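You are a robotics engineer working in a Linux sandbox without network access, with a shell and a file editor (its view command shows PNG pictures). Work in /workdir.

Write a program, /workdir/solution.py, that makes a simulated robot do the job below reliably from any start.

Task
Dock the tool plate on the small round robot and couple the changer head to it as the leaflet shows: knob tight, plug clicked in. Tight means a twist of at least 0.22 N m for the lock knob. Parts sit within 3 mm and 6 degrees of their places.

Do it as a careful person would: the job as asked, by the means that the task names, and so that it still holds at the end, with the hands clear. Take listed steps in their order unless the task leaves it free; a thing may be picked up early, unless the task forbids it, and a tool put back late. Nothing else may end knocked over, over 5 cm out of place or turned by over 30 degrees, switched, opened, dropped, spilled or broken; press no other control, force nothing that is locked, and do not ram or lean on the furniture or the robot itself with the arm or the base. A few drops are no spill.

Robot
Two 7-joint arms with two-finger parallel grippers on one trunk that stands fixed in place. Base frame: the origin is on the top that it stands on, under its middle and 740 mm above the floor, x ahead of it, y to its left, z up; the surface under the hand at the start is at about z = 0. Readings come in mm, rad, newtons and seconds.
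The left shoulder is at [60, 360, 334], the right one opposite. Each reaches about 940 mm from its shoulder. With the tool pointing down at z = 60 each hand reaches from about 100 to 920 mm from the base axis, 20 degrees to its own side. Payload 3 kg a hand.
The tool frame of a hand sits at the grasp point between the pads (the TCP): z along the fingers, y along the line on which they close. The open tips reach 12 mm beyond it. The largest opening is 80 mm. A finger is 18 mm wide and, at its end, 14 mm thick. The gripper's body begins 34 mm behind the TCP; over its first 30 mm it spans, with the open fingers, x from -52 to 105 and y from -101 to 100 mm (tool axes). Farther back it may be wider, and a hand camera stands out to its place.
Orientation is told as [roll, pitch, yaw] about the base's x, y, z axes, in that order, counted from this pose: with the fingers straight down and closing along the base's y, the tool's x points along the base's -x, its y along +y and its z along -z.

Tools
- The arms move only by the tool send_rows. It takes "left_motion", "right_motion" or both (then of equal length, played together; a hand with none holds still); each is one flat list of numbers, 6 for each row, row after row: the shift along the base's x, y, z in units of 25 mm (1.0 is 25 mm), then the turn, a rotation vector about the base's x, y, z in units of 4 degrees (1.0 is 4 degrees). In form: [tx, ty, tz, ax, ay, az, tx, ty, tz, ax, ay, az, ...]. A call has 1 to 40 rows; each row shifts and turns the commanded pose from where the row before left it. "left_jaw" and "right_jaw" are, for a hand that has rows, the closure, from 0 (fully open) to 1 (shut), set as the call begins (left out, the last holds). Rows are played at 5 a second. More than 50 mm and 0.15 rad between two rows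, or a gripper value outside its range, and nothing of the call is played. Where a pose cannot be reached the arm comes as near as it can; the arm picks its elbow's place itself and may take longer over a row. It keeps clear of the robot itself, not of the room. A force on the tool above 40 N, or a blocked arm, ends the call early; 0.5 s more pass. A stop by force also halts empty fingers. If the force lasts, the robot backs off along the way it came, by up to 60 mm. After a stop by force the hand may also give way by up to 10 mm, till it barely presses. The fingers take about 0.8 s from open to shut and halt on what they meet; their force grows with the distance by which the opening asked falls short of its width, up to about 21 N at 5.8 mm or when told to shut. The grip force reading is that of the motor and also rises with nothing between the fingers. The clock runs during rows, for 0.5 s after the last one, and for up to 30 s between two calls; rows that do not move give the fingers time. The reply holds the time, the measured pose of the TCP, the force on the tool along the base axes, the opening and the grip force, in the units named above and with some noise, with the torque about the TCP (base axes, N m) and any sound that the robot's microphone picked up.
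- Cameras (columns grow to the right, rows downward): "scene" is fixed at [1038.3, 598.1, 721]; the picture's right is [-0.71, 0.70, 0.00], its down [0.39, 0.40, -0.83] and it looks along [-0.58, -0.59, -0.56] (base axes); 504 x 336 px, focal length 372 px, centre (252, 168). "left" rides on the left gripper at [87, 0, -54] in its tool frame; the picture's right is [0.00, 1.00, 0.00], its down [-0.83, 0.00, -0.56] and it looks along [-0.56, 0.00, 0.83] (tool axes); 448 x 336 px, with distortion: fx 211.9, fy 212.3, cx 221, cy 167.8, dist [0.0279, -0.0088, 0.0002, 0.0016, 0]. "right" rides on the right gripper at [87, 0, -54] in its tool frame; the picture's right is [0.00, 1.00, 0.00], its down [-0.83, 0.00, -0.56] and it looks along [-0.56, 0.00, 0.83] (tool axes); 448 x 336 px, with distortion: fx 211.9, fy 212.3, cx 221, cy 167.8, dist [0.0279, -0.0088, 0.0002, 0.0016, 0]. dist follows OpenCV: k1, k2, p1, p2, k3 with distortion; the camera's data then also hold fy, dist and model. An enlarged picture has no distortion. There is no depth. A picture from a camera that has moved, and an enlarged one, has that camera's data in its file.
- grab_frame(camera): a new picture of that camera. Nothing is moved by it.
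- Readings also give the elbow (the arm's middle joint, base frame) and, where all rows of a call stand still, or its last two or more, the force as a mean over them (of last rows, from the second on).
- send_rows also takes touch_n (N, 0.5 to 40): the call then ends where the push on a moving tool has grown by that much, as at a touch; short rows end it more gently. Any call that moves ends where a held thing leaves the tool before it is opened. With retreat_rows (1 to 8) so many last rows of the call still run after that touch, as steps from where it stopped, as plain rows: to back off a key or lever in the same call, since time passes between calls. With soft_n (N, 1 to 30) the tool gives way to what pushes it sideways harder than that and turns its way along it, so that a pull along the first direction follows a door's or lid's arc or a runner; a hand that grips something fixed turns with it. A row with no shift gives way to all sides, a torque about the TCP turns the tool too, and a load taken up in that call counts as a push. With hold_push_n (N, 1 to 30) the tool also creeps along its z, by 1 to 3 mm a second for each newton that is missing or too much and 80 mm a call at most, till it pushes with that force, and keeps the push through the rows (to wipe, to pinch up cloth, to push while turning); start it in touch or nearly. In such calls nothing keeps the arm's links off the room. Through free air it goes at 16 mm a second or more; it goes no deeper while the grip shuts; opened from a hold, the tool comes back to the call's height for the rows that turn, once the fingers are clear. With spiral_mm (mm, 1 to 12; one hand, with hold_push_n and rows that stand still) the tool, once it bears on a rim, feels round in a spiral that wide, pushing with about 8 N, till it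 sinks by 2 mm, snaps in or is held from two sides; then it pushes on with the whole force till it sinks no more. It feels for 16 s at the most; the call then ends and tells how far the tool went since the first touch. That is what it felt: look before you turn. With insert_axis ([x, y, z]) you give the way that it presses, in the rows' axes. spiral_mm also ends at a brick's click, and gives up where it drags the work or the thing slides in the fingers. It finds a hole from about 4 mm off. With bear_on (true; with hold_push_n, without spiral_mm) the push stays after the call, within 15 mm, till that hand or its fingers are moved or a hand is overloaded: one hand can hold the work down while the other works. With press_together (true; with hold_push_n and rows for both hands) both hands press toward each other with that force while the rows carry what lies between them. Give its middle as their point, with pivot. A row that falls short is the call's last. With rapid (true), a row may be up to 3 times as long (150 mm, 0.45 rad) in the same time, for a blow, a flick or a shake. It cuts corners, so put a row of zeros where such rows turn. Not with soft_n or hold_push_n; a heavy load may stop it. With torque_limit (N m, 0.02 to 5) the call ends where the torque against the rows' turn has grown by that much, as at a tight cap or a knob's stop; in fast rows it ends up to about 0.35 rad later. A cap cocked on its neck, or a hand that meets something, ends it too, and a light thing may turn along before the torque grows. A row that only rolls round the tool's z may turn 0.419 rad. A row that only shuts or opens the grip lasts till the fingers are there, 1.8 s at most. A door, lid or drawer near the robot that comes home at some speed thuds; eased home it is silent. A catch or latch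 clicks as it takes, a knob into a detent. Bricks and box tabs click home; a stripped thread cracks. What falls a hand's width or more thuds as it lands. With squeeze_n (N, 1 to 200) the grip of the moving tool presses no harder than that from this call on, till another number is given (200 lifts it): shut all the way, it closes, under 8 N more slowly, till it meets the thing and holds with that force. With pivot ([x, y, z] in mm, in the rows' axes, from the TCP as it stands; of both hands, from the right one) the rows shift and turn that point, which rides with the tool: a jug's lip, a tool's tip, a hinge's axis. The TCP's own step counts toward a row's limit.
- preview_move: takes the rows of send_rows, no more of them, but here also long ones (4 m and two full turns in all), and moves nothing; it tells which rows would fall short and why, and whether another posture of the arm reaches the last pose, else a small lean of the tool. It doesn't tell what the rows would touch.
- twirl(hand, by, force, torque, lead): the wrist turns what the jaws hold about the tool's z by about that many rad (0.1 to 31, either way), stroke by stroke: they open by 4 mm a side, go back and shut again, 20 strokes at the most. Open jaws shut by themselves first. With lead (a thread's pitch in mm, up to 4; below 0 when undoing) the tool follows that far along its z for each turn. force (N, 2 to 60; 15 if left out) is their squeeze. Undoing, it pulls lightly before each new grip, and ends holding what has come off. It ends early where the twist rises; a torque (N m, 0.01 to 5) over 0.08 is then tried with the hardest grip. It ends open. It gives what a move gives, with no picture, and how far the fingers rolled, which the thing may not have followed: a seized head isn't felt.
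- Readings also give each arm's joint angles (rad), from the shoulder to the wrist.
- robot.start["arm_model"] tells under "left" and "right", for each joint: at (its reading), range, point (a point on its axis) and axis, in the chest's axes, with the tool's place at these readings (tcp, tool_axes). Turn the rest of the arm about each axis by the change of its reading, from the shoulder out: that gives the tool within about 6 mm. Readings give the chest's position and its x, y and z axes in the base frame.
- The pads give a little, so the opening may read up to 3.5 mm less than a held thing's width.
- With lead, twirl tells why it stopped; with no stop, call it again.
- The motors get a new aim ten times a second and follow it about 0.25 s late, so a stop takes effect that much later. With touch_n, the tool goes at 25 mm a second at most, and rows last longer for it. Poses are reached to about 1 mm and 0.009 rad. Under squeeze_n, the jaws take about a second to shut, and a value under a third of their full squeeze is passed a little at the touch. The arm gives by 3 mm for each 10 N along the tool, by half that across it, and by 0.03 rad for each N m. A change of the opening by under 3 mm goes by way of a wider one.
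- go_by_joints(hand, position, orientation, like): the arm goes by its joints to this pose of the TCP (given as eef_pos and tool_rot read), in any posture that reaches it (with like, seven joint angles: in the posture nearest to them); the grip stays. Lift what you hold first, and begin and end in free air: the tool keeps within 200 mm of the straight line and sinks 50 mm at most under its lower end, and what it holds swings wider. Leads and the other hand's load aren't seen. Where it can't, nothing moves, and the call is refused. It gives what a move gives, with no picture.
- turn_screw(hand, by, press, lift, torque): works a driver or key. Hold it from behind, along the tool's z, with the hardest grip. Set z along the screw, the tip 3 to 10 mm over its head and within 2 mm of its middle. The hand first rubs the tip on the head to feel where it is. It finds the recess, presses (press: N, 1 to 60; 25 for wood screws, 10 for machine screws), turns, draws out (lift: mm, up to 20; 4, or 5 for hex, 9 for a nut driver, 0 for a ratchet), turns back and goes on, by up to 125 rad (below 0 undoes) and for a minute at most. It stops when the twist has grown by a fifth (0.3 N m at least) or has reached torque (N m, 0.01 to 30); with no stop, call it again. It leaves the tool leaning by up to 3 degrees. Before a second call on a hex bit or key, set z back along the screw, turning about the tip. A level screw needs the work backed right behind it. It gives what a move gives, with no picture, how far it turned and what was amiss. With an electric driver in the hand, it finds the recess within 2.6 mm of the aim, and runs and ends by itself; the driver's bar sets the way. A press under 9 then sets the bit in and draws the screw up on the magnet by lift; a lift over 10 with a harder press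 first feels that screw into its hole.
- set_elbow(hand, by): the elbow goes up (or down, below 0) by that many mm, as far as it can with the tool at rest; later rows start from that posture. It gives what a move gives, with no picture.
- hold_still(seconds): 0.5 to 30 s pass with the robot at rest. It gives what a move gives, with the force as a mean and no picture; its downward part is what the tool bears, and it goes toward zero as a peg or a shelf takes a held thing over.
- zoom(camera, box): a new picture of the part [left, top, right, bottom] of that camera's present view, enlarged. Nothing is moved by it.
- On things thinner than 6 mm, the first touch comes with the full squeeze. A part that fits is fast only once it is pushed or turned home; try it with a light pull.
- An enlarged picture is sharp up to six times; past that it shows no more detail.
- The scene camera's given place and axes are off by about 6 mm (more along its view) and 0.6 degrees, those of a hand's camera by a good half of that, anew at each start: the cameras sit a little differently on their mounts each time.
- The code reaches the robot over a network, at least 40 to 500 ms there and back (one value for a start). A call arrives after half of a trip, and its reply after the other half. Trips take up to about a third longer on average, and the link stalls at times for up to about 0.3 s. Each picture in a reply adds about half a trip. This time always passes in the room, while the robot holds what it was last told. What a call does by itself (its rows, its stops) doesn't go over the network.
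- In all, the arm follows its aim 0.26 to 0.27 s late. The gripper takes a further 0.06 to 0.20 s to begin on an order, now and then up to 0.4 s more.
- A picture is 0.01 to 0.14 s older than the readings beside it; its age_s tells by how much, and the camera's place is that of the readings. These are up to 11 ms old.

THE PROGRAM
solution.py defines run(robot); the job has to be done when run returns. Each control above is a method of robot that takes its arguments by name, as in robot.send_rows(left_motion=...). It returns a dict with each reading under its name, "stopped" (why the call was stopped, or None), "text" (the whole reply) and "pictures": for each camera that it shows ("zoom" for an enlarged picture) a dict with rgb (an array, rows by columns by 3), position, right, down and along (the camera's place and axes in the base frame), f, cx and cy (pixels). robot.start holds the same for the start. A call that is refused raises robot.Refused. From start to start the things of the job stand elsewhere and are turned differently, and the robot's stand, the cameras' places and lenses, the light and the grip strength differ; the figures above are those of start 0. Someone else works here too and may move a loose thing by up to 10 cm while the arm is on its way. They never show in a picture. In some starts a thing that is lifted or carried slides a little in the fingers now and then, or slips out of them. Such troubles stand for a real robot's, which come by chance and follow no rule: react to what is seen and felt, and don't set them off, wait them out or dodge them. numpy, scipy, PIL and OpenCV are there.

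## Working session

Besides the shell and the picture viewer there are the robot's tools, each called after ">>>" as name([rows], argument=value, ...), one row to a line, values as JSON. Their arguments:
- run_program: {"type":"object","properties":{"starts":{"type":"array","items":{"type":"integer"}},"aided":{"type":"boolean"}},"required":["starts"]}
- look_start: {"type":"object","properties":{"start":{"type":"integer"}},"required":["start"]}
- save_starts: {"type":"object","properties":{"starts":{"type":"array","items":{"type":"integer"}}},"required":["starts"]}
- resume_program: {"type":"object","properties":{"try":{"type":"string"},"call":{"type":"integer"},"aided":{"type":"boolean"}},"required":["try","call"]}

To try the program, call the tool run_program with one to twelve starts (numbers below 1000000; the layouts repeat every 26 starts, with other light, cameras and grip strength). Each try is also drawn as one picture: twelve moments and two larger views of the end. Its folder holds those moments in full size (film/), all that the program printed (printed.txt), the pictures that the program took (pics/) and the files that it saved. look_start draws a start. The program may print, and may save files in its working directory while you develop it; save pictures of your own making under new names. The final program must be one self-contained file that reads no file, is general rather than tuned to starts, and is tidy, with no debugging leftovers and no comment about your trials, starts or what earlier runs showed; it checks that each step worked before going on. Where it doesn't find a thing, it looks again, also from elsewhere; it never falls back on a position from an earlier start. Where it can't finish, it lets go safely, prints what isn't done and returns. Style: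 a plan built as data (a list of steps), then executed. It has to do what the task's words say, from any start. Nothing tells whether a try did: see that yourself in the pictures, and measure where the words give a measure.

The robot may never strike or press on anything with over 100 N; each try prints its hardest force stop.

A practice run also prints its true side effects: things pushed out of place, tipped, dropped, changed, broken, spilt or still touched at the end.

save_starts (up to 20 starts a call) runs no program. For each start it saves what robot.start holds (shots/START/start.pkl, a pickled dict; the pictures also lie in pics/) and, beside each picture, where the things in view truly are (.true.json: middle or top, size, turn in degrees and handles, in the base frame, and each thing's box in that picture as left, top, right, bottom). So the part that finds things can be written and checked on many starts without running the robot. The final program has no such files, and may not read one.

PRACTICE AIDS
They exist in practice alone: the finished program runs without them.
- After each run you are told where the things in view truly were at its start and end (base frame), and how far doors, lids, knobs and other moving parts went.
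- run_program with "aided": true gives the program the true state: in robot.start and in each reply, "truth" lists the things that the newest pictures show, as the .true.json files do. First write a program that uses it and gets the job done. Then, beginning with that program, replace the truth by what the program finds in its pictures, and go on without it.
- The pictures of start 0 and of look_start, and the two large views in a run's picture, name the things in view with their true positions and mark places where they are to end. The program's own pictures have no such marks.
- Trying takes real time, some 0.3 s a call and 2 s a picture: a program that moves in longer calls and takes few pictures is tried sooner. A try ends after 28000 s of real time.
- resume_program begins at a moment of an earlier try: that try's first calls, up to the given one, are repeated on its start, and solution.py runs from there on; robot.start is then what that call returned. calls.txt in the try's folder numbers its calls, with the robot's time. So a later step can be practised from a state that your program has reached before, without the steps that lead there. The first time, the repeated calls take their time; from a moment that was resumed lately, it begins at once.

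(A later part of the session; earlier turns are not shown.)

```bash
cd /workdir; cat src/1_geometry.py src/2_shapes.py
```

```text
"""Dock the tool plate on the round robot and couple the changer head to it.

Lengths are in mm and angles in degrees, in the robot's base frame, unless a name says otherwise.
A pose is a 4 x 4 matrix. A hand's state is (x, y, z, yaw, pitch): its fingers always close level.
"""
import copy
import itertools
from contextlib import suppress
from dataclasses import dataclass, field, replace
from functools import lru_cache

import cv2
import numpy as np
from numpy.lib.stride_tricks import sliding_window_view
from scipy.ndimage import gaussian_filter1d
from scipy.optimize import least_squares
from scipy.sparse.csgraph import dijkstra
from scipy.spatial import ConvexHull, KDTree
from scipy.spatial.distance import cdist
from scipy.spatial.transform import Rotation


class Trouble(Exception):
    """Something did not work out; the step may be tried again."""
    weight = 1


class DeadEnd(Trouble):
    """Every way was tried, so that trying again is less likely to help."""
    weight = 4


def ask(robot, control, **arguments):
    try:
        return getattr(robot, control)(**arguments)
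    except robot.Refused as refusal:
        raise Trouble(f"{control} was refused: {refusal}") from refusal


# ------------------------------------------------------------------------------------ geometry

UP = np.array([0.0, 0.0, 1.0])
TOOL_DOWN = np.diag([-1.0, 1.0, -1.0, 1.0])


def pose(place=(0, 0, 0), yaw=0.0, pitch=0.0, roll=0.0):
    matrix = np.eye(4)
    matrix[:3, :3] = Rotation.from_euler("xyz", [roll, pitch, yaw], degrees=True).as_matrix()
    matrix[:3, 3] = place
    return matrix


def tool_poses(states):
    """The tool's poses for an array of hand states."""
    states = np.reshape(states, (-1, 5))
    matrices = np.tile(np.eye(4), (len(states), 1, 1))
    matrices[:, :3, :3] = Rotation.from_euler("yz", states[:, [4, 3]], degrees=True).as_matrix()
    matrices[:, :3, 3] = states[:, :3]
    return matrices @ TOOL_DOWN


def state_of(tool):
    """The hand state nearest to a pose of the tool."""
    turn = (tool @ TOOL_DOWN)[:3, :3]
    angles = np.degrees([np.arctan2(-turn[0, 1], turn[1, 1]), np.arctan2(-turn[2, 0], turn[2, 2])])
    return np.r_[tool[:3, 3], angles]


def nudge(offsets):
    """A small motion, given as a shift and a rotation vector."""
    matrix = np.eye(4)
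    matrix[:3, :3] = cv2.Rodrigues(np.radians(offsets[3:]))[0]
    matrix[:3, 3] = offsets[:3]
    return matrix


def inverse(matrix):
    return np.linalg.inv(matrix)


def moved(matrix, points):
    return np.asarray(points, float) @ matrix[:3, :3].T + matrix[:3, 3]


def length(vectors):
    return np.linalg.norm(vectors, axis=-1)


def unit(vectors):
    return vectors / np.maximum(length(vectors), 1e-9)[..., None]


def heading(vector):
    return np.degrees(np.arctan2(vector[..., 1], vector[..., 0]))


def direction(yaw):
    return np.array([np.cos(np.radians(yaw)), np.sin(np.radians(yaw)), 0.0])


def wrapped(angle):
    return (angle + 180) % 360 - 180


def angle_between(first, second):
    return float(np.degrees(np.arccos(np.clip(first @ second, -1, 1))))


def hull_of(*groups):
    """The corners of the least convex area that holds some groups of flat points."""
    points = np.vstack(groups).astype(np.float32)
    return cv2.convexHull(points)[:, 0] if len(points) else points


def thinned(points, step):
    """Indices of about one point for each cube of the given size."""
    return np.unique(np.floor(points / step + 0.37).astype(int), axis=0, return_index=True)[1]


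# -------------------------------------------------------------------------------------- shapes

CAMERA_IN_TOOL = np.array([[0, -0.827, -0.562, 87], [1, 0, 0, 0], [0, -0.562, 0.827, -54], [0, 0, 0, 1]])


class Solid:
    """A convex piece of one colour."""

    def __init__(self, colour, *corners):
        self.colour = colour
        self.hull = ConvexHull(np.vstack(corners))
        self.corners = self.hull.points[self.hull.vertices]
        self.planes = np.unique(self.hull.equations.round(4) + 0.0, axis=0)

    def edges(self, step):
        """Rows of: a point on an edge, the edge's direction, the normals of its two faces."""
        hull, rows = self.hull, []
        for face, others in enumerate(hull.neighbors):
            for other in others[others > face]:
                first, second = hull.equations[[face, other], :3]
                if first @ second < 0.99999:
                    a, b = hull.points[np.intersect1d(hull.simplices[face], hull.simplices[other])]
                    count = max(1, round(length(b - a) / step))
                    rows += [np.r_[a + (b - a) * (i + 0.5) / count, unit(b - a), first, second]
                             for i in range(count)]
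        return np.array(rows)

    def faces(self, step):
        """Rows of: a point on the surface, the normal there."""
        rows = []
        for (a, b, c), plane in zip(self.hull.points[self.hull.simplices], self.hull.equations):
            count = int(2 * max(length(b - a), length(c - a)) / step) + 1
            u, v = (np.mgrid[:count, :count].reshape(2, -1, 1) + 1 / 3) / count
            points = (a + u * (b - a) + v * (c - a))[(u + v)[:, 0] < 1]
            rows.append(np.c_[points, np.tile(plane[:3], (len(points), 1))])
        rows = np.vstack(rows)
        return rows[thinned(rows[:, :3], step)]

    def distance(self, points):
        """How far points lie outside: exact over a face, too small beside an edge."""
        return (points @ self.planes[:, :3].T + self.planes[:, 3]).max(-1)

    def hides(self, points, eye):
        height = points @ self.planes[:, :3].T + self.planes[:, 3] + 0.3
        climb = (eye - points) @ self.planes[:, :3].T
        crossing = -height / np.where(np.abs(climb) < 1e-9, 1e-9, climb)
        enter = np.where(climb < 0, crossing, 0).max(1)
        return enter < np.where(climb >= 0, crossing, 1).min(1)


@dataclass
class Mark:
    """A ring on a top or bottom face or, with no inner radius, the mouth of a hole and the colour round it."""
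    centre: tuple
    outer: float
    inner: float = 0.0
    colour: str = ""


class Shape:
    """A thing's solids and marks, with points on its edges and faces. Its foot is at z = 0.

    Solids given as bulk take up room, but are too rough to be matched with pictures.
    """

    def __init__(self, solids, marks=(), step=2.5, bulk=()):
        self.solids, self.marks = [*solids, *bulk], marks
        self.corners = np.vstack([solid.corners for solid in self.solids])
        low, high = self.corners.min(0), self.corners.max(0)
        self.size, self.middle = high - low, (low + high) / 2
        self.radius = length(self.corners - self.middle).max()
        edges, faces, colours = [solid.edges(step) for solid in solids], [], []
        for solid in solids:
            rows = solid.faces(step)
            for mark in marks:
                rows = rows[length(rows[:, :3] - mark.centre) > mark.outer + 1]
            faces.append(rows)
            colours += [solid.colour] * len(rows)
        for mark in marks:
            out, up = circle(1, 0, 28), np.tile(UP if mark.centre[2] else -UP, (28, 1))
            edges += [np.c_[mark.centre + radius * out, np.cross(up, out), up, up]
                      for radius in (mark.inner, mark.outer) if radius]
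            if mark.colour:
                radius = (mark.inner + mark.outer) / 2 if mark.inner else mark.outer + 1
                faces.append(np.c_[mark.centre + radius * out, up])
                colours += [mark.colour] * 28
        self.edges, self.faces, self.colours = np.vstack(edges), np.vstack(faces), np.array(colours)
        skin = np.vstack([self.corners, self.edges[:, :3], self.faces[:, :3]]
                         + [solid.faces(step)[:, :3] for solid in bulk])
        self.skin = skin[thinned(skin, max(step, 4))]

    def distance(self, points):
        return np.min([solid.distance(points) for solid in self.solids], axis=0)

    def hides(self, points, eye):
        hidden = length(np.cross(unit(points - eye), self.middle - eye)) < self.radius
        if hidden.any():
            hidden[hidden] = np.any([solid.hides(points[hidden], eye) for solid in self.solids], axis=0)
        return hidden


def circle(radius, z, count=32):
    return np.array([radius * direction(360 * i / count) + z * UP for i in range(count)])


def box(x, y, z):
    return np.array(list(itertools.product(x, y, z)), float)


def turned(colour, *profile, count=32):
    """A round solid from pairs of radius and height."""
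    return Solid(colour, *[circle(radius, z, count) for radius, z in profile])


def oval(colour, radius, half_width, height):
    """A disc with two flat sides."""
    limit = np.degrees(np.arcsin(half_width / radius))
    rim = np.array([side * radius * direction(a) for a in np.linspace(-limit, limit, 13) for side in (1, -1)])
    return Solid(colour, rim, rim + height * UP)


def rest_post(colour, spigot, pin):
    return Shape([turned(colour, (spigot - 1.2, 0), (spigot, 1.5), (spigot, 12)),
                  turned(colour, (10, 12), (10, 36)),
                  turned(colour, (pin, 36), (pin, 45), (pin - 1.5, 49))])


@lru_cache(None)
def hand_shape(opening, with_camera=True):
    """The gripper, in the tool's frame."""
    gap = opening / 2
    fingers = [Solid("", box((-9, 9), (side * gap, side * (gap + 14)), (-8, 12)),
                     box((-10.5, 10.5), (side * (gap + 13), side * (gap + 28)), (-34,))) for side in (1, -1)]
    palm = Solid("", box((-19, 19), (-101, 101), (-34,)), box((-32, 32), (-103, 103), (-85, -160)))
    sensor = Solid("", box((-52, -20), (-16, 16), (-78, -42)))
    camera = Solid("", moved(CAMERA_IN_TOOL, box((-13, 13), (-13, 13), (-25, 0))))
    stalk = Solid("", box((88,), (-6, 6), (-76, -62)), box((28,), (-6, 6), (-96, -80)))
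    return Shape(fingers + [palm, sensor] + [camera, stalk] * with_camera, step=12)


ROUND_PARTS = ("blue post", "orange post", "pin", "knob", "plug")
FLAT_TOPS = {"round robot": 100, "holder": 18, "plate": 140, "head": 166}
PIN_HOLES = [(-20, 15), (20, 15)]
RINGS = [Mark((-38, 0, 100), 14.95, 12, "blue ink"), Mark((38, 0, 100), 14.95, 12, "orange ink")]
DRUM = [turned("grey", (118, 88), (118, 100), count=72), turned("", (126, 10), (126, 45), (118, 86), count=72)]
SHAPES = {
    "drum": Shape(DRUM, step=10),
    "round robot": Shape([], [Mark((0, 0, 100), 118), *RINGS], step=10, bulk=DRUM),
    "blue post": rest_post("blue", 6, 5),
    "orange post": rest_post("orange", 5, 3.5),
    "plate": Shape(
        [oval("gold", 51.6, 26.8, 16), turned("", (3.8, 16), (3.8, 54), count=16)],
        [Mark((-38, 0, 16), 8.4, 6.7, "not gold"), Mark((38, 0, 16), 8.4, 6.7)]
        + [Mark((*hole, 16), 7.3) for hole in PIN_HOLES] + [Mark((x, 0, 0), 5.3) for x in (-38, 38)], step=3),
    "pin": Shape([turned("steel", (5, 0), (6, 1), (6, 30), (3.5, 36))], step=1.5),
    "head": Shape(
        [oval("grey", 45.8, 26.7, 26), Solid("blue", box((-75.5, -45), (-16.8, 16.8), (0, 21.5))),
         Solid("black", box((45.7, 81.8), (-17.8, 17.8), (0, 26)))],
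        [Mark((64, 0, 26), 7.3)] + [Mark((0, 0, z), 5.5) for z in (0, 26)]
        + [Mark((*hole, z), 7.3) for hole in PIN_HOLES for z in (0, 26)], step=3,
        bulk=[Solid("", box((-87, -75), (-13, 13), (6, 16)))]),
    "knob": Shape([turned("red", (17.2, 0), (16.7, 18))],
                  [Mark((0, 0, 18), 6.4, 4.4, "not red"), Mark((0, 0, 0), 4.5, colour="not gold")]),
    "plug": Shape([turned("", (5.5, 0), (6, 1), (6, 10)), turned("", (9, 10), (9, 20.1)),
                   turned("green", (8.9, 20.1), (8.9, 37.1), (5.8, 43.2))]),
    "holder": Shape([Solid("white", box((-75, 75), (-50, 50), (0, 18)))], step=8),
    "leaflet": Shape([Solid("white", box((-210, 210), (-95, -93), (0,)), box((-210, 210), (52, 54), (265,)))], step=14,
                     bulk=[Solid("", box((-208, 208), (-90, 96), (0,)), box((-208, 208), (54,), (260,)))]),
    "mast": Shape([turned("", (55, 0), (55, 50)), Solid("", box((-130, 70), (-35, 35), (50, 115))),
                   Solid("", circle(22, 115, 12), circle(22, 800, 12) - (165, 0, 0))], step=14),
    "arm base": Shape([turned("", (80, 0), (70, 400)),
                       Solid("", box((-155, 35), (-100, 100), (0, 20)), box((-155, 0), (-75, 75), (110,)))], step=20),
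}


@dataclass
class Thing:
    """A shape at a pose."""
    name: str
    pose: np.ndarray
    shape: Shape = None
    score: float = 0.0

    def __post_init__(self):
        self.shape = self.shape or SHAPES[self.name]

    @property
    def middle(self):
        return moved(self.pose, self.shape.middle)

    @property
    def skin(self):
        return moved(self.pose, self.shape.skin)

    def at(self, new_pose):
        return Thing(self.name, new_pose, self.shape, self.score)

    def distance(self, points):
        return self.shape.distance(moved(inverse(self.pose), points))

    def hides(self, points, eye):
        back = inverse(self.pose)
        return self.shape.hides(moved(back, points), moved(back, eye))


def doubted(thing, doubt):
    return replace(thing, score=thing.score - doubt)


def by_score(thing):
    return thing.score


def best_first(things):
    return sorted(things, key=by_score, reverse=True)


def tilt_of(thing):
    return angle_between(thing.pose[:3, 2], UP)


def upright(thing):
    return tilt_of(thing) < 18


def on_edge(thing):
    return 50 < tilt_of(thing) < 140


def on_end(thing):
    return thing.name == "head" and abs(thing.pose[2, 0]) > 0.95


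def tipped(rolls=(), pitches=()):
    return [pose(roll=roll) for roll in rolls] + [pose(pitch=pitch) for pitch in pitches]
```

```bash
cd /workdir; cat src/3_vision.py
```

```text
# -------------------------------------------------------------------------------------- vision

MOUNT_SLACK = np.array([3, 3, 3, 0.4, 0.4, 0.4])
NEUTRAL = np.array([0.2, -0.16])
HUES = {"blue": (134, 0.4), "green": (-150, 0.2), "gold": (-82, 0.22), "orange": (-49, 0.25), "red": (-5, 0.25),
        "blue ink": (124, 0.12), "orange ink": (-28, 0.14)}
FALLEN = {"plate": tipped([90, -90, 122, -122]), "head": tipped([90, -90, 180], [90]), "knob": tipped([90, 180])}
LEANS = (-32, -16, 16, 32)


def ramp(values, low, high):
    return np.clip((values - low) / (high - low), 0, 1).astype(np.float32)


def blurred(image, sigma):
    return cv2.GaussianBlur(image, (0, 0), sigma)


class Camera:
    """A camera, with what has been learnt of it: its mount's error, and the table's tint in its pictures."""

    def __init__(self, robot, name):
        picture = robot.start["pictures"][name]
        self.robot, self.name = robot, name
        self.size = np.array(picture["rgb"].shape[1::-1])
        self.focal, self.centre = picture["f"], np.array([picture["cx"], picture["cy"]])
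        self.mount, self.bias, self.tint = np.zeros(6), np.zeros(3), np.zeros(2)
        self.learn_tint(View(picture, self))

    def learn_tint(self, view):
        """The table is the commonest bluish thing in a wide picture."""
        chroma = view.chroma.reshape(-1, 2) + self.tint
        bluish = chroma[chroma[:, 1] - chroma[:, 0] > 0.2]
        if len(bluish) > 0.04 * len(chroma):
            self.tint = np.median(bluish, axis=0)
            for _ in range(4):
                self.tint = np.median(chroma[length(chroma - self.tint) < 0.08], axis=0)

    def take(self, middle=None, zoom=1.0, hand=None):
        """An enlarged picture, which is free of distortion."""
        half = self.size / 2 / np.clip(zoom, 1.02, 5)
        middle = np.clip(self.size / 2 if middle is None else middle, half, self.size - half)
        frame = [int(round(value)) for value in (*(middle - half), *(middle + half))]
        return View(ask(self.robot, "zoom", camera=self.name, box=frame)["pictures"]["zoom"], self, hand)


class View:
    """A picture, its camera, and the hand that the camera rides on."""

    def __init__(self, picture, camera, hand=None):
        self.rgb = np.asarray(picture["rgb"], np.float32)
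        self.size = np.array(self.rgb.shape[1::-1])
        self.camera, self.hand, self.maps = camera, hand, {}
        self.given = np.eye(4)
        axes = np.array([picture["right"], picture["down"], picture["along"]], float).T
        self.given[:3, :3] = Rotation.from_matrix(axes).as_matrix()
        self.given[:3, 3] = picture["position"] + camera.bias
        self.focal = np.array([picture["f"], picture.get("fy", picture["f"])], float)
        self.centre = np.array([picture["cx"], picture["cy"]], float) - 0.5

    def halved(self):
        if "halved" not in self.maps:
            half = self.maps["halved"] = copy.copy(self)
            half.rgb, half.maps = cv2.pyrDown(self.rgb), {}
            half.size, half.focal, half.centre = np.array(half.rgb.shape[1::-1]), self.focal / 2, self.centre / 2
        return self.maps["halved"]

    @property
    def chroma(self):
        """Log ratios of red and blue to green, less the table's."""
        logs = np.log(blurred(self.rgb, 0.7) + 4)
        return logs[..., [0, 2]] - logs[..., [1]] - self.camera.tint

    def colour(self, name):
        """For each pixel, from 0 to 1, how well it fits a colour."""
        if name not in self.maps:
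            chroma = self.chroma
            tinge = chroma - NEUTRAL
            if name in HUES:
                hue, least = HUES[name]
                fit = ramp(length(tinge), least - 0.07, least + 0.05) * ramp(np.abs(wrapped(heading(tinge) - hue)), 26, 14)
            elif name.startswith("not "):
                fit = 1 - self.colour(name[4:])
            elif name == "table":
                fit = ramp(length(chroma), 0.12, 0.06)
            elif name == "print":
                fit = ramp(blurred(self.edge_maps().max(0) * self.colour("white"), 5), 0.2, 0.55)
            elif name in ("steel", "black"):
                fit = ramp(length(chroma - NEUTRAL / 2), 0.32, 0.2)
            else:
                fit = ramp(length(tinge), 0.19, 0.11)
            self.maps[name] = fit
        return self.maps[name]

    def oddness(self, span):
        """How far each pixel stands out, in light or colour, from what lies within some pixels of it."""
        logs = np.log(blurred(self.rgb, 0.8) + 8)
        excess = logs - cv2.medianBlur((logs * 44 + 0.5).astype(np.uint8), 2 * int(span) + 1) / 44
        return np.maximum(ramp(np.abs(excess.mean(2)), 0.05, 0.25), ramp(np.abs(excess[..., 0] - excess[..., 2]), 0.08, 0.17))

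    def edge_maps(self):
        """For eight directions, how clearly an edge crosses each pixel or its neighbours."""
        if "edges" not in self.maps:
            smooth = blurred(self.rgb, 0.7)
            dx, dy = (cv2.Sobel(smooth, cv2.CV_32F, *order) / 8 for order in ((1, 0), (0, 1)))
            xx, yy, xy = (dx * dx).sum(2), (dy * dy).sum(2), (dx * dy).sum(2)
            strength = ramp(np.sqrt(xx + yy) / (smooth.mean(2) + 25), 0.012, 0.05)
            angle = np.arctan2(2 * xy, xx - yy) / 2
            maps = [strength * ramp(np.abs(np.cos(angle - k * np.pi / 8)), 0.75, 0.96) for k in range(8)]
            self.maps["edges"] = np.array([(cv2.dilate(each, None) + blurred(each, 1)) / 2 for each in maps])
        return self.maps["edges"]

    @property
    def pose(self):
        return self.given @ nudge(self.camera.mount)

    @property
    def eye(self):
        return self.pose[:3, 3]

    def project(self, points, camera=None):
        camera = self.pose if camera is None else camera
        local = (points - camera[:3, 3]) @ camera[:3, :3]
        return self.centre + self.focal * local[..., :2] / np.maximum(local[..., 2:], 1e-3)

    def at_height(self, pixels, z):
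        """Where the rays through these pixels meet a level."""
        flat = (np.asarray(pixels, float) - self.centre) / self.focal
        rays = np.concatenate([flat, np.ones_like(flat[..., :1])], -1) @ self.pose[:3, :3].T
        return self.eye + rays * (z - self.eye[2]) / np.minimum(rays[..., 2:], -1e-3)

    def scale(self, point):
        """Pixels for each mm at that point."""
        return self.focal[0] / max((point - self.eye) @ self.pose[:3, 2], 1)

    def shows(self, points, others=()):
        pixels, eye = self.project(points), self.eye
        seen = ((pixels > 2) & (pixels < self.size - 3)).all(1)
        for other in [*others, *([self.hand] if self.hand else [])]:
            seen[seen] = ~other.hides(points[seen], eye)
        return seen


def outline(thing, view, others=()):
    """The edge points that a view should show: in the thing's frame, as pixels, with their normals."""
    edges = thing.shape.edges
    eye = moved(inverse(thing.pose), view.eye)
    sight = unit(eye - edges[:, :3])
    first, second = ((edges[:, i:i + 3] * sight).sum(1) for i in (6, 9))
    bend = (edges[:, 6:9] * edges[:, 9:]).sum(1)
    creased = (np.minimum(first, second) > 0) & ((bend < 0.5) | (bend > 0.99999))
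    edges = edges[(first * second < 0) | creased]
    edges = edges[view.shows(moved(thing.pose, edges[:, :3]), [thing, *others])]
    pixels = view.project(moved(thing.pose, edges[:, :3]))
    along = unit(view.project(moved(thing.pose, edges[:, :3] + 0.05 * edges[:, 3:6])) - pixels)
    return edges[:, :3], pixels, along[:, ::-1] * (1, -1)


def patches(thing, view, others=()):
    """For each of a thing's colours, pixels at which a view should show it. Sides that mirror are left out."""
    faces, colours = thing.shape.faces, thing.shape.colours
    facing = (faces[:, 3:] * unit(moved(inverse(thing.pose), view.eye) - faces[:, :3])).sum(1) > 0.35
    on_gold = any(other.name == "plate" and other.distance(thing.middle) < 10 for other in others)
    mirroring = ("grey", "black", "steel") if on_gold and upright(thing) else ("grey", "black")
    facing &= (faces[:, 3:] @ thing.pose[2, :3] > 0.7) | np.isin(colours, mirroring, invert=True)
    result = {}
    for colour in sorted(set(colours[facing]) - {""}):
        points = moved(thing.pose, faces[facing & (colours == colour), :3])
        points = points[::len(points) // 50 + 1]
        points = points[view.shows(points, [thing, *others])]
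        if len(points) > 3:
            result[colour] = view.project(points)
    return result


def surround(thing, view, others=()):
    """Pixels just outside a thing, where the table should show if the thing stands on it."""
    hull = cv2.convexHull(view.project(moved(thing.pose, thing.shape.corners)).astype(np.float32))[:, 0]
    hull = np.r_[hull, hull[:1]]
    run = np.r_[0, np.cumsum(length(np.diff(hull, axis=0)))]
    pixels = np.stack([np.interp(np.linspace(0, run[-1], 40, endpoint=False), run, each) for each in hull.T], 1)
    pixels += 5.5 * unit(pixels - pixels.mean(0))
    spots = view.at_height(pixels, 0)
    return pixels[view.shows(spots, others) & (length(spots - thing.middle) < thing.shape.radius + 200)]


def colour_score(thing, view, others=()):
    fits = [sample(view.colour(colour), pixels[None]).mean() for colour, pixels in patches(thing, view, others).items()]
    return float(np.mean(fits)) if fits else 0.0


def sample(image, pixels):
    pixels = pixels.astype(np.float32)
    return cv2.remap(image, pixels[..., 0], pixels[..., 1], cv2.INTER_LINEAR, borderMode=cv2.BORDER_REPLICATE)


def nearest_edges(view, pixels, normals, reach):
    """For each pixel: the distance along its normal to the clearest edge nearby, and how clear that is."""
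    steps = np.arange(-reach - 2, reach + 2.01, 0.5)
    profile = sample(view.rgb, pixels[:, None] + steps[:, None] * normals[:, None])
    slope = length(gaussian_filter1d(profile, 1.6, axis=1, order=1))[:, 3:-3]
    steps = steps[3:-3]
    before, here, after = slope[:, :-2], slope[:, 1:-1], slope[:, 2:]
    peaks = np.where((here >= before) & (here > after), here, 0)
    best = (np.sqrt(peaks) * np.exp(-0.7 * (steps[1:-1] / reach) ** 2)).argmax(1)
    before, peak, after = (values[np.arange(len(best)), best] for values in (before, peaks, after))
    fraction = np.clip(0.25 * (before - after) / np.minimum(before - 2 * peak + after, -1e-6), -0.25, 0.25)
    contrast = peak / (profile.mean((1, 2)) + 25)
    return steps[best + 1] + fraction, np.clip((contrast - 0.006) / 0.02, 0, 1)


def refine(thing, views, slack, others=(), axes=None, reaches=(5, 3, 2), mount_slack=np.zeros(6)):
    """Fit a thing's edges to pictures. Its score is the share of edges found where they should be.

    `slack` tells how far it may shift along and turn about `axes` (the base's if left out);
    `mount_slack` does the same for the camera's mount, which is then corrected too.
    """
    frame = np.eye(4) if axes is None else axes.copy()
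    frame[:3, 3] = thing.middle
    before, after = frame, inverse(frame) @ thing.pose
    slack = np.r_[slack, mount_slack].astype(float)
    free, values, mount = slack > 0, np.zeros(12), views[0].camera.mount.copy()
    for reach in reaches:
        current, matches = thing.at(before @ nudge(values[:6]) @ after), []
        for view in views:
            points, pixels, normals = outline(current, view, others)
            if len(points):
                shifts, weights = nearest_edges(view, pixels, normals, reach)
                matches.append((view, points, pixels + shifts[:, None] * normals, normals, weights))
        if sum(len(match[1]) for match in matches) < 12:
            return Thing(thing.name, thing.pose, thing.shape)

        def misses():
            placed, shift = before @ nudge(values[:6]) @ after, values[6:] if free[6:].any() else None
            return np.concatenate([
                ((view.project(moved(placed, points), None if shift is None else view.given @ nudge(mount + shift))
                  - found) * normals).sum(1) for view, points, found, normals, _ in matches])

        def residuals(guess):
            values[free] = guess
            miss = misses() / (reach / 4)
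            return np.r_[np.sqrt(weights * np.log1p(miss ** 2)) * np.sign(miss), 2 * guess / slack[free]]

        weights = np.concatenate([match[4] for match in matches])
        values[free] = least_squares(residuals, values[free] + 1e-3, x_scale=slack[free], max_nfev=12,
                                     diff_step=None).x
        if free[6:].any():
            views[0].camera.mount[:] = mount + values[6:]
    score = float(np.mean(weights * np.exp(-0.5 * misses() ** 2)))
    return Thing(thing.name, before @ nudge(values[:6]) @ after, thing.shape, score)


def slide(thing, view, radius, others=()):
    """Slide a thing over its level, by up to about that radius, to where its edges and colours fit best."""
    while view.scale(thing.middle) * min(thing.shape.radius, 70) > 42:
        view = view.halved()
    points, pixels, normals = outline(thing, view, others)
    colours = patches(thing, view, others)
    if len(pixels) < 12 or not colours:
        return Thing(thing.name, thing.pose, thing.shape)
    anchor = moved(thing.pose, points.mean(0))
    reach = int(np.clip(radius * view.scale(anchor), 2, 24))

    def gathered(maps, layers, at):
        padded = np.pad(maps, ((0, 0), (reach, reach), (reach, reach)))
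        windows = sliding_window_view(padded, (2 * reach + 1,) * 2, axis=(1, 2))
        return windows[layers, at[:, 1].round().astype(int), at[:, 0].round().astype(int)].mean(0)

    fit = gathered(view.edge_maps(), (heading(normals) / 22.5).round().astype(int) % 8, pixels)
    fit = fit * (0.15 + np.mean([gathered(view.colour(name)[None], 0, at) for name, at in colours.items()], axis=0))
    around = surround(thing, view) if abs(thing.skin[:, 2].min()) < 11 else []
    if len(around):
        fit *= 0.2 + 0.8 * gathered(view.colour("table")[None], 0, around)
    best = np.array(np.unravel_index(fit.argmax(), fit.shape))[::-1] - reach
    shift = view.at_height(view.project(anchor) + best, anchor[2]) - anchor
    return Thing(thing.name, pose(shift) @ thing.pose, thing.shape, float(fit.max()))


def judged(thing, view, others=(), slack=None):
    """Fit a thing that stands on a level to a picture, and score it by its edges and colours."""
    symmetric = thing.name in ROUND_PARTS and not on_edge(thing)
    reach = max(2.5, view.scale(thing.middle) * min(thing.shape.radius, 70) / 12)
    thing = refine(thing, [view], slack or [4, 4, 0, 0, 0, 0 if symmetric else 6], others, reaches=(reach, reach / 2 + 1, 2))
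    thing.score *= 0.2 + 0.8 * colour_score(thing, view, others)
    around = surround(thing, view, others) if abs(thing.skin[:, 2].min()) < 11 else []
    if len(around):
        thing.score *= ramp(sample(view.colour("table"), around[None]).mean(), -0.1, 0.7)
    return thing


def fit_in_hand(part, view, tool):
    """Fit a held part to a picture: as it was gripped or, if that fits clearly better, slid down or swung."""
    spin, fits = 0 if part.name in ROUND_PARTS else 1.5, []
    for swing in (0, -8, 8, -16, 16, -25, 25):
        swung = tool @ pose(pitch=swing) @ inverse(tool) @ part.pose
        guesses = best_first(slide(part.at(pose(-sunk * UP) @ swung), view.halved(), 4)
                             for sunk in range(0, 17, 4 if swing else 2))
        for guess in guesses[:1] if swing else [part, *guesses[:4]]:
            slack = [1.5, 0.5, 0.4 if guess is part else 1.5, 0.4, 4 if swing else 1, spin]
            fits.append(refine(guess, [view], slack, axes=tool, reaches=(6, 4, 2)))

    def merit(fit):
        drift = moved(fit.pose @ inverse(part.pose), tool[:3, 3]) - tool[:3, 3]
        doubt = 0.06 * ramp(abs(drift[2]), 0.5, 2) + 0.05 * max(drift[2] - 1, 0)
        doubt += 0.012 * length(drift[:2]) + 0.02 * abs(drift @ tool[:3, 1])
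        return fit.score - doubt - 0.005 * angle_between(fit.pose[:3, 2], part.pose[:3, 2])

    return max(fits, key=merit)


def visible_share(thing, view, others=()):
    return view.shows(thing.skin, others).mean()


def seeds(view, solid, others):
    """Pixels at which a blob of a solid's colour and size stands out, the clearest first."""
    span, coarse = np.sort(np.ptp(solid.corners, axis=0))[1] * view.scale(view.at_height(view.size / 2, 0)), view
    while span > 20:
        span, coarse = span / 2, coarse.halved()
    plain = solid.colour == "steel"
    image = coarse.oddness(2 * span + 2) if plain else coarse.colour(solid.colour)
    blob = blurred(image, 0.3 * span + 0.3) - (1.3 if plain else 0.8) * blurred(image, 1.3 * span + 1)
    peaks = np.argwhere((blob == cv2.dilate(blob, np.ones((int(span) | 1,) * 2))) & (blob > 0.08))
    for pixel in peaks[np.argsort(-blob[tuple(peaks.T)])][:40, ::-1] * view.focal / coarse.focal:
        level = level_under(view, pixel, 6, others)
        spot = view.at_height(pixel, level + 6)
        if length(spot[:2]) < 1300 and view.shows(spot[None], others)[0]:
            yield pixel, level


def rest_poses(name, tips=(np.eye(4),)):
    """Poses at which a thing touches a level, tipped in these ways and facing every way."""
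    turns = []
    for tip in tips:
        sweep = 1 if name in ROUND_PARTS and abs(tip[2, 2]) > 0.99 else 180 if name == "holder" else 360
        turns += [pose(yaw=yaw) @ tip for yaw in range(0, sweep, 9 if tip[2, 2] > 0.99 else 12)]
    return [pose(-moved(turn, SHAPES[name].corners)[:, 2].min() * UP) @ turn for turn in turns]


def end_for_end(thing):
    return thing.at(pose(thing.middle, 180) @ pose(-thing.middle) @ thing.pose)


def likely_poses(name, view, solid, site, rests):
    """The two rest poses that best explain the blob of a thing's solid."""
    (pixel, level), guesses = site, []
    for rest in rests:
        anchor = moved(rest, solid.corners.mean(0))
        guess = Thing(name, pose(view.at_height(pixel, level + anchor[2]) - anchor) @ rest)
        guesses.append(slide(guess, view, 0.3 * guess.shape.radius + 8))
    return best_first(guess for guess in guesses if guess.score > 0.15)[:2]


def judged_leaning(thing, view, others):
    """As judged, for a thing whose height and tilt are known only roughly."""
    for _ in range(4):
        thing = judged(thing, view, others, [8] * 6)
    return thing


def search(name, view, others=(), may_lie=False):
    """Things of this kind that a picture seems to show. Those that lie or lean have to fit a little better."""
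    shape, found = SHAPES[name], []
    solid = max(shape.solids, key=lambda each: (each.colour in HUES, bool(each.colour), each.hull.volume))
    large_others = [other for other in others if other.shape.radius > 0.6 * shape.radius]
    for site in itertools.islice(seeds(view, solid, large_others), 3 if solid.colour in HUES else 8):
        fits = [judged(guess, view, others) for guess in likely_poses(name, view, solid, site, rest_poses(name))]
        for tip in FALLEN.get(name, tipped([90])) if may_lie else ():
            guesses = likely_poses(name, view, solid, site, rest_poses(name, [tip]))
            fits += [doubted(judged(guess, view, others), 0.06) for guess in guesses + list(map(end_for_end, guesses))]
        if may_lie and name not in ROUND_PARTS and all(fit.score < 0.65 for fit in fits):
            for rests in (rest_poses(name, tipped(rolls=LEANS)), rest_poses(name, tipped(pitches=LEANS))):
                fits += [doubted(judged_leaning(guess, view, others), 0.12)
                         for guess in likely_poses(name, view, solid, site, rests)]
        for fit in fits:
            clash = any(other.distance(fit.skin).min() < -6 or other.distance(fit.middle) < 3 for other in large_others)
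            if not clash and visible_share(fit, view, others) > 0.55:
                found.append(fit)
    return found


def refound(thing, view, radius, others, slack=None):
    """As judged, for a thing that may have shifted by up to that radius."""
    return max((judged(guess, view, others, slack) for guess in (thing, slide(thing, view, radius, others))), key=by_score)


def tip_ahead(pin, view):
    """A lying pin, turned end for end if its patch of colour tapers the other way. Its edges are too faint to tell."""
    axis = pin.pose[:3, 2]
    across, along = np.mgrid[-11:11.1:0.5, -25:25.1:0.5][..., None]
    points = pin.middle + along * axis + across * unit(np.cross(axis, view.eye - pin.middle))
    chroma = sample(view.chroma, view.project(points))
    tinge = length(chroma - np.median(chroma[[0, -1]], axis=(0, 1))).astype(np.float32)
    stencil = ramp(-pin.distance(points), -0.4, 1.0)[5:-5, 8:-8]
    ahead, behind = (cv2.matchTemplate(tinge, each, cv2.TM_CCOEFF_NORMED).max() for each in (stencil, stencil[:, ::-1]))
    return pin if ahead > behind else end_for_end(pin)


def level_under(view, pixel, height, others):
    """The height of the surface that bears what is seen at a pixel: the table, or a flat top over it."""
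    tops = [(FLAT_TOPS[other.name], other) for other in others if other.name in FLAT_TOPS]
    return max((top for top, other in tops if other.distance(view.at_height(pixel, top + height) - (height + 2) * UP) < 0),
               default=0.0)


def table_region(view):
    """The outlines, as pixels, of the large table-coloured areas."""
    mask = cv2.morphologyEx((view.colour("table") > 0.5).astype(np.uint8), cv2.MORPH_OPEN, np.ones((5, 5)))
    outlines = cv2.findContours(mask, cv2.RETR_LIST, cv2.CHAIN_APPROX_NONE)[0]
    return [each for each in outlines if cv2.contourArea(each) > 0.015 * mask.size]


def find_drums(view):
    """Where the round robot's body may stand in a wide picture, whichever way it faces."""
    borders = table_region(view)
    if not borders:
        return []
    table = view.at_height(np.vstack(borders)[:, 0], 0)[:, :2]
    low, high = np.maximum(table.min(0), -1100), np.minimum(table.max(0), 1100)
    places = [np.array([x, y, 0]) for x in np.arange(low[0], high[0], 80) for y in np.arange(low[1], high[1], 80)]
    guesses = [Thing("drum", pose(place)) for place in places]
    guesses = best_first(slide(guess, view, 50) for guess in guesses if visible_share(guess, view) > 0.7)
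    return [judged(guess, view, slack=[10, 10, 0, 0, 0, 0]) for guess in guesses[:4]]


def ring_pixels(centre, view):
    """Where a picture shows the middles of the two rings on the round robot that stands near a place."""
    steps = np.arange(-100, 100, 0.5)
    grid = centre + np.dstack([*np.meshgrid(steps, steps), np.full((len(steps),) * 2, 100)])
    radii = np.hypot(*np.mgrid[-40:41, -40:41]) / 2
    band = np.exp(-0.5 * ((radii - 13.5) / 1.5) ** 2)
    stencil = band / band.sum() - (radii < 20) / (radii < 20).sum()
    matches = [cv2.filter2D(sample(view.colour(ring.colour), view.project(grid)), -1, stencil) for ring in RINGS]
    middles = np.array([grid.reshape(-1, 3)[match.argmax()] for match in matches])
    clear = min(match.max() for match in matches) > 0.17 and abs(length(middles[1] - middles[0]) - 76) < 15
    return view.project(middles) if clear else None


def find_rings(centre, view):
    """The round robot, if a picture shows its rings."""
    pixels = ring_pixels(centre, view)
    if pixels is None:
        return None
    blue, orange = view.at_height(pixels, 100)
    return Thing("round robot", pose((blue + orange) / 2 - 100 * UP, heading(orange - blue)))


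def tune_camera(rings, views):
    """Correct a hand camera's mount until its pictures of the round robot agree. Returns the round robot."""
    sightings = [(view, ring_pixels(rings.pose[:3, 3], view)) for view in views]
    sightings = [(view, pixels) for view, pixels in sightings if pixels is not None]
    if len(sightings) < 4:
        raise Trouble("too few pictures show the rings")

    def placed(values):
        return rings.pose @ pose((values[0], values[1], 0), values[2])

    def residuals(values):
        middles = moved(placed(values), [ring.centre for ring in RINGS])
        misses = [view.project(middles, view.given @ nudge(values[3:])) - pixels for view, pixels in sightings]
        return np.r_[np.ravel(misses), 0.5 * values[3:] / MOUNT_SLACK]

    values = least_squares(residuals, np.full(9, 1e-3), loss="soft_l1").x
    views[0].camera.mount[:] = values[3:]
    return refine(rings.at(placed(values)), views, [1, 1, 0, 0, 0, 0.5], reaches=(3, 2), mount_slack=MOUNT_SLACK / 2)


def leaflet_guesses(view):
    """Poses at which the leaflet's foot runs along a straight border of the table's colour."""
    guesses = []
    for border in table_region(view):
        corners = view.at_height(cv2.approxPolyDP(border, 2.0, True)[:, 0], 0)
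        for first, second in zip(corners, np.roll(corners, 1, axis=0)):
            if 70 < length(second - first) < 470:
                for start, end in ((first, second), (second, first)):
                    turn = pose(yaw=heading(end - start))
                    guesses += [pose(start - moved(turn, (-210, -95, 0))) @ turn,
                                pose(end - moved(turn, (210, -95, 0))) @ turn]
    return [Thing("leaflet", guess) for guess in guesses if length(guess[:2, 3]) < 1300]


def leaflet_support(leaflet, view, others):
    """How much of a leaflet's outline a picture shows against the table, with print inside it."""
    board = moved(leaflet.pose, leaflet.shape.faces[::5, :3])
    inside = view.project(board[view.shows(board, [leaflet, *others])])[None]
    _, pixels, normals = outline(leaflet, view, others) if inside.size > 8 else (None, [], None)
    if len(pixels) < 5:
        return 0.0
    outward = 4 * normals * np.sign(((pixels - view.project(board.mean(0))) * normals).sum(1))[:, None]
    table = view.colour("table")
    border = (sample(table, (pixels + outward)[None]) - 2 * sample(table, (pixels - outward)[None])).sum()
    return float(border + (sample(view.colour("print"), inside) - sample(table, inside) - 0.2).sum())


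def find_leaflet(views, work, others):
    """The leaflet, which faces the work, if the pictures show it."""
    guesses = [guess for view in views for guess in leaflet_guesses(view)]
    guesses = [guess for guess in guesses if moved(inverse(guess.pose), work)[1] < 0]
    for _ in range(2):
        for guess in guesses:
            guess.score = sum(leaflet_support(guess, view, others) for view in views)
        guesses = best_first(guesses)[:4]
        best = guesses[0] if guesses and guesses[0].score > 20 else None
        guesses += [refine(guess, views, [15, 15, 0, 0, 0, 4], others, reaches=(8, 4)) for guess in guesses]
    return best
```

```bash
cd /workdir; cat src/4_arm.py
```

```text
# ---------------------------------------------------------------------------------------- arms

UPPER_ARM, FOREARM, HAND = slice(0, 5), slice(5, 15), slice(15, 19)
LINK_RADII = [62] * 10 + [70, 80] + [55] * 3
HAND_BALLS = np.array([[0, 0, -20, 55], [0, 62, -70, 50], [0, -62, -70, 50], [90, 0, -65, 30]])
BALL_RADII = np.r_[LINK_RADII, HAND_BALLS[:, 3]]
GIVE_PER_NEWTON = 0.3


class Arm:
    """One arm with its hand and camera: what it can reach, where it is, and its motions."""

    def __init__(self, robot, side, readings):
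        self.robot, self.side, self.readings = robot, side, readings
        self.camera = Camera(robot, side)
        model, chest = robot.start["arm_model"][side], np.eye(4)
        chest[:3] = np.c_[np.transpose(readings["chest axes"]), readings["chest position"]]
        self.zero, self.limits = np.array(model["at"]), np.array(model["range"])
        self.points, self.axes = moved(chest, model["point"]), unit(np.array(model["axis"]) @ chest[:3, :3].T)
        self.tool_at_zero = np.eye(4)
        self.tool_at_zero[:3] = chest[:3] @ np.r_[np.c_[np.transpose(model["tool_axes"]), model["tcp"]], [[0, 0, 0, 1]]]
        self.twists = np.zeros((7, 4, 4))
        self.twists[:, :3, :3] = np.cross(np.eye(3), self.axes[:, None])
        self.twists[:, :3, 3] = np.cross(self.points, self.axes)
        self.shoulder = self.points[0]
        self.roll_sign = np.sign(self.chain(self.zero[None])[1][0, 6] @ -self.tool_at_zero[:3, 2])
        self.aim, self.clicked = self.tool, False

    # What the readings tell.

    @property
    def tool(self):
        roll, pitch, yaw = np.degrees(self.readings[self.side + "_tool_rot"])
        return pose(self.readings[self.side + "_eef_pos"] + self.camera.bias, yaw, pitch, roll) @ TOOL_DOWN

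    @property
    def joints(self):
        return np.array(self.readings[self.side + "_joint angles"])

    @property
    def state(self):
        return self.unwound(state_of(self.tool), self.joints[6])

    @property
    def opening(self):
        return self.readings[self.side + "_gripper_width"]

    # Kinematics.

    def azimuth(self, states):
        return heading(states[..., :2] - self.shoulder[:2])

    def unwound(self, states, wrist=None):
        """The same states, with the yaw that lies nearest to the wrist's angle (or its mid range)."""
        states = np.array(states, float)
        wrist = self.limits[6].mean() if wrist is None else wrist
        near = self.azimuth(states) + self.roll_sign * np.degrees(wrist)
        states[..., 3] = near + wrapped(states[..., 3] - near)
        return states

    def easy_yaw(self):
        """The yaw nearest to the present one that leaves the wrist room to turn either way."""
        wrist = np.clip(self.joints[6], *(self.limits[6] + (0.7, -0.7)))
        return self.state[3] + self.roll_sign * np.degrees(wrist - self.joints[6])

    def chain(self, joints):
        """For rows of joint angles: a point on each joint's axis, the axes, and the tool's pose."""
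        change = (joints - self.zero)[..., None, None]
        links = np.eye(4) + np.sin(change) * self.twists + (1 - np.cos(change)) * (self.twists @ self.twists)
        for joint in range(1, 7):
            links[:, joint] = links[:, joint - 1] @ links[:, joint]
        points, axes = ((links[..., :3, :3] @ vectors[..., None])[..., 0] for vectors in (self.points, self.axes))
        return points + links[..., :3, 3], axes, links[:, 6] @ self.tool_at_zero

    def joint_step(self, joints, goals, scale, freedom, damping):
        """A least change of the joints toward some poses of the tool, and how far off those are."""
        points, axes, tools = self.chain(joints)
        twist = Rotation.from_matrix(goals[:, :3, :3] @ tools[:, :3, :3].transpose(0, 2, 1)).as_rotvec()
        error = np.c_[(goals[:, :3, 3] - tools[:, :3, 3]) / scale, twist]
        jacobian = np.concatenate([np.cross(axes, tools[:, None, :3, 3] - points) / scale, axes], 2) * freedom[:, None]
        gain = np.linalg.solve(jacobian.transpose(0, 2, 1) @ jacobian + damping * np.eye(6), error[..., None])
        step = (jacobian @ gain)[..., 0] * freedom
        return step / np.maximum(1, 2 * np.abs(step).max(1, keepdims=True)), length(error)

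    def solve(self, states):
        """Joint angles for hand states, elbow up, and whether each state is reached."""
        goals, joints = tool_poses(states), np.tile([0, 0.2, 0, 2.0, 0, 0.9, 0], (len(states), 1))
        joints[:, 0] = np.radians(self.azimuth(states)) * np.sign(self.axes[0, 2])
        joints[:, 6] = np.radians(states[:, 3] - self.azimuth(states)) * self.roll_sign
        for _ in range(24):
            joints = np.clip(joints, self.limits[:, 0], self.limits[:, 1])
            step, error = self.joint_step(joints, goals, 300, np.array([1, 1, 0.15, 1, 1, 1, 1]), 0.002)
            joints = joints + step
        return joints, error < 0.005

    def track(self, states, start=None):
        """The joint angles that the arm will pass through: it moves its joints as little as it can."""
        joints, result = (self.joints if start is None else start)[None], []
        for goal in tool_poses(states):
            for _ in range(3):
                joints = joints + self.joint_step(joints, goal[None], 1000, np.ones(7), 1e-5)[0]
            result.append(joints[0])
        return np.array(result)

    def balls(self, joints):
        """Centres of balls (see BALL_RADII) that fill the links and the hand."""
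        points, axes, tools = self.chain(np.reshape(joints, (-1, 7)))

        def housing(joint, reach):
            return [points[:, joint] + side * reach * axes[:, joint] for side in (1, -1)]

        def link(joint):
            return [points[:, joint] + (points[:, joint + 1] - points[:, joint]) * share for share in (0.25, 0.5, 0.75)]

        centres = housing(1, 68) + link(1) + housing(3, 58) + housing(5, 62) + link(3)
        in_tool = [(0, 0, -260), (0, 0, -205), (0, 0, -150), *HAND_BALLS[:, :3]]
        return np.stack(centres + [tools[:, :3, :3] @ point + tools[:, :3, 3] for point in np.array(in_tool)], 1)

    def postures(self, states):
        return self.balls(self.solve(np.array(states, float))[0])

    @property
    def posture(self):
        return self.balls(self.joints)

    def silhouette(self, inset=0):
        """Points round the arm as it stands now."""
        balls = zip(self.posture[0], BALL_RADII)
        return np.vstack([centre + circle(radius - inset, 0, 12) for centre, radius in balls])

    # Motions.

    def call(self, control, **arguments):
        reply = ask(self.robot, control, **arguments)
        self.readings.update(reply)
        sounds = str(reply.get("heard"))
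        self.clicked = (self.clicked or "snap" in sounds or "click" in sounds) and "pop" not in sounds
        return reply

    def rows(self, states):
        """The rows that take the commanded pose through these states."""
        poses = np.r_[self.aim[None], tool_poses(states)]
        twists = Rotation.from_matrix(poses[1:, :3, :3] @ poses[:-1, :3, :3].transpose(0, 2, 1)).as_rotvec()
        return np.c_[np.diff(poses[:, :3, 3], axis=0) / 25, np.degrees(twists) / 4].ravel().tolist()

    def trust_readings(self, share):
        """Bring the remembered command closer to the measured pose."""
        gap = inverse(self.aim) @ self.tool
        twist = Rotation.from_matrix(gap[:3, :3]).as_rotvec(degrees=True)
        self.aim = self.aim @ nudge(share * np.r_[gap[:3, 3], twist])

    def play(self, states, opening=None, **options):
        """Send one row for each state. Returns the last reply."""
        if opening is not None:
            options[self.side + "_jaw"] = float(np.clip(1 - opening / 80, 0, 1))
        for first in range(0, len(states), 40):
            part = states[first:first + 40]
            reply = self.call("send_rows", **{self.side + "_motion": self.rows(part)}, **options)
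            self.aim = tool_poses(part[-1])[0]
            astray = length(self.aim[:3, 3] - self.tool[:3, 3]) > 8
            self.trust_readings(1.0 if reply["stopped"] or astray or "hold_push_n" in options else 0.3)
            if reply["stopped"] or astray:
                break
        return reply

    @property
    def commanded(self):
        return self.unwound(state_of(self.aim), self.joints[6])

    def glide(self, goal, step=30.0, **options):
        """Go straight to a state nearby."""
        start, goal = self.commanded, np.array(goal, float)
        goal[3] = start[3] + wrapped(goal[3] - start[3])
        return self.play(spaced([start, goal], step)[1:], **options)

    def shift(self, offset, step=30.0, **options):
        return self.glide(self.commanded + np.r_[offset, 0, 0], step, **options)

    def settle(self, goal, tolerance=0.5):
        """Go to a state nearby and work off the error that remains across the table."""
        for _ in range(5):
            self.glide(goal, 12)
            if length(self.state[:2] - goal[:2]) < tolerance:
                break
            self.trust_readings(0.7)

    def ease_off(self):
        """Rise by as much as the arm has given, till the hand no longer presses down."""
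        for _ in range(4):
            push = self.readings[self.side + "_force"][2]
            if push < 3:
                break
            self.shift(GIVE_PER_NEWTON * push * UP, 3)
        self.trust_readings(1.0)

    def set_opening(self, opening):
        return self.play([self.commanded] * 3, opening)

    def square_up(self):
        """Swing the elbow, in steps so small that the hand stays put, to the posture that planning counts on."""
        state, place = self.commanded[None], pose(-self.camera.bias) @ self.aim @ TOOL_DOWN
        orientation = Rotation.from_matrix(place[:3, :3]).as_euler("xyz").tolist()
        (planned,), (reached,) = self.solve(state)
        steps = int(np.abs(planned - self.joints).max() / 0.4 + 0.95) if reached else 0
        with suppress(Trouble):
            for guess in np.linspace(self.joints, planned, steps + 1)[1:]:
                like = self.track(state, guess)[0]
                if length(self.balls((self.joints + like) / 2) - self.posture)[0, HAND].max() > 8:
                    break
                self.call("go_by_joints", hand=self.side, position=place[:3, 3].tolist(), orientation=orientation,
                          like=like.tolist())

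    def can_play(self, states):
        """Whether the robot itself expects to reach all of these states."""
        states = states[np.unique(np.linspace(0, len(states) - 1, 38).astype(int))]
        return "fall short" not in ask(self.robot, "preview_move", **{self.side + "_motion": self.rows(states)})["text"]

    def set_bias(self, bias):
        """Shift what this arm reads, so that both arms agree on where things are."""
        self.camera.bias = self.camera.bias + bias
        self.aim = pose(bias) @ self.aim

    # Pictures.

    def look_at_pixel(self, pixel, zoom):
        return self.camera.take(pixel, zoom, Thing("hand", self.tool, hand_shape(round(self.opening), False)))

    def look(self, point=None, radius=None):
        """The camera's whole picture, or one enlarged to show that radius round a point."""
        if point is None:
            return self.look_at_pixel(None, 1)
        local = moved(inverse(self.tool @ CAMERA_IN_TOOL), point)
        pixel = self.camera.centre + self.camera.focal * local[:2] / local[2]
        return self.look_at_pixel(pixel, self.camera.size[1] / 2 / (self.camera.focal * radius / local[2]))


def spaced(states, step):
    """States along straight lines through the given ones, at most `step` mm and a like angle apart."""
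    result = [np.array(states[0], float)]
    for start, end in zip(states, states[1:]):
        change = np.subtract(end, start)
        count = int(np.ceil(max(length(change[:3]) / step, length(change[3:]) / min(7.5, step / 2), 1e-6)))
        result += [start + change * (i + 1) / count for i in range(count)]
    return np.array(result)
```

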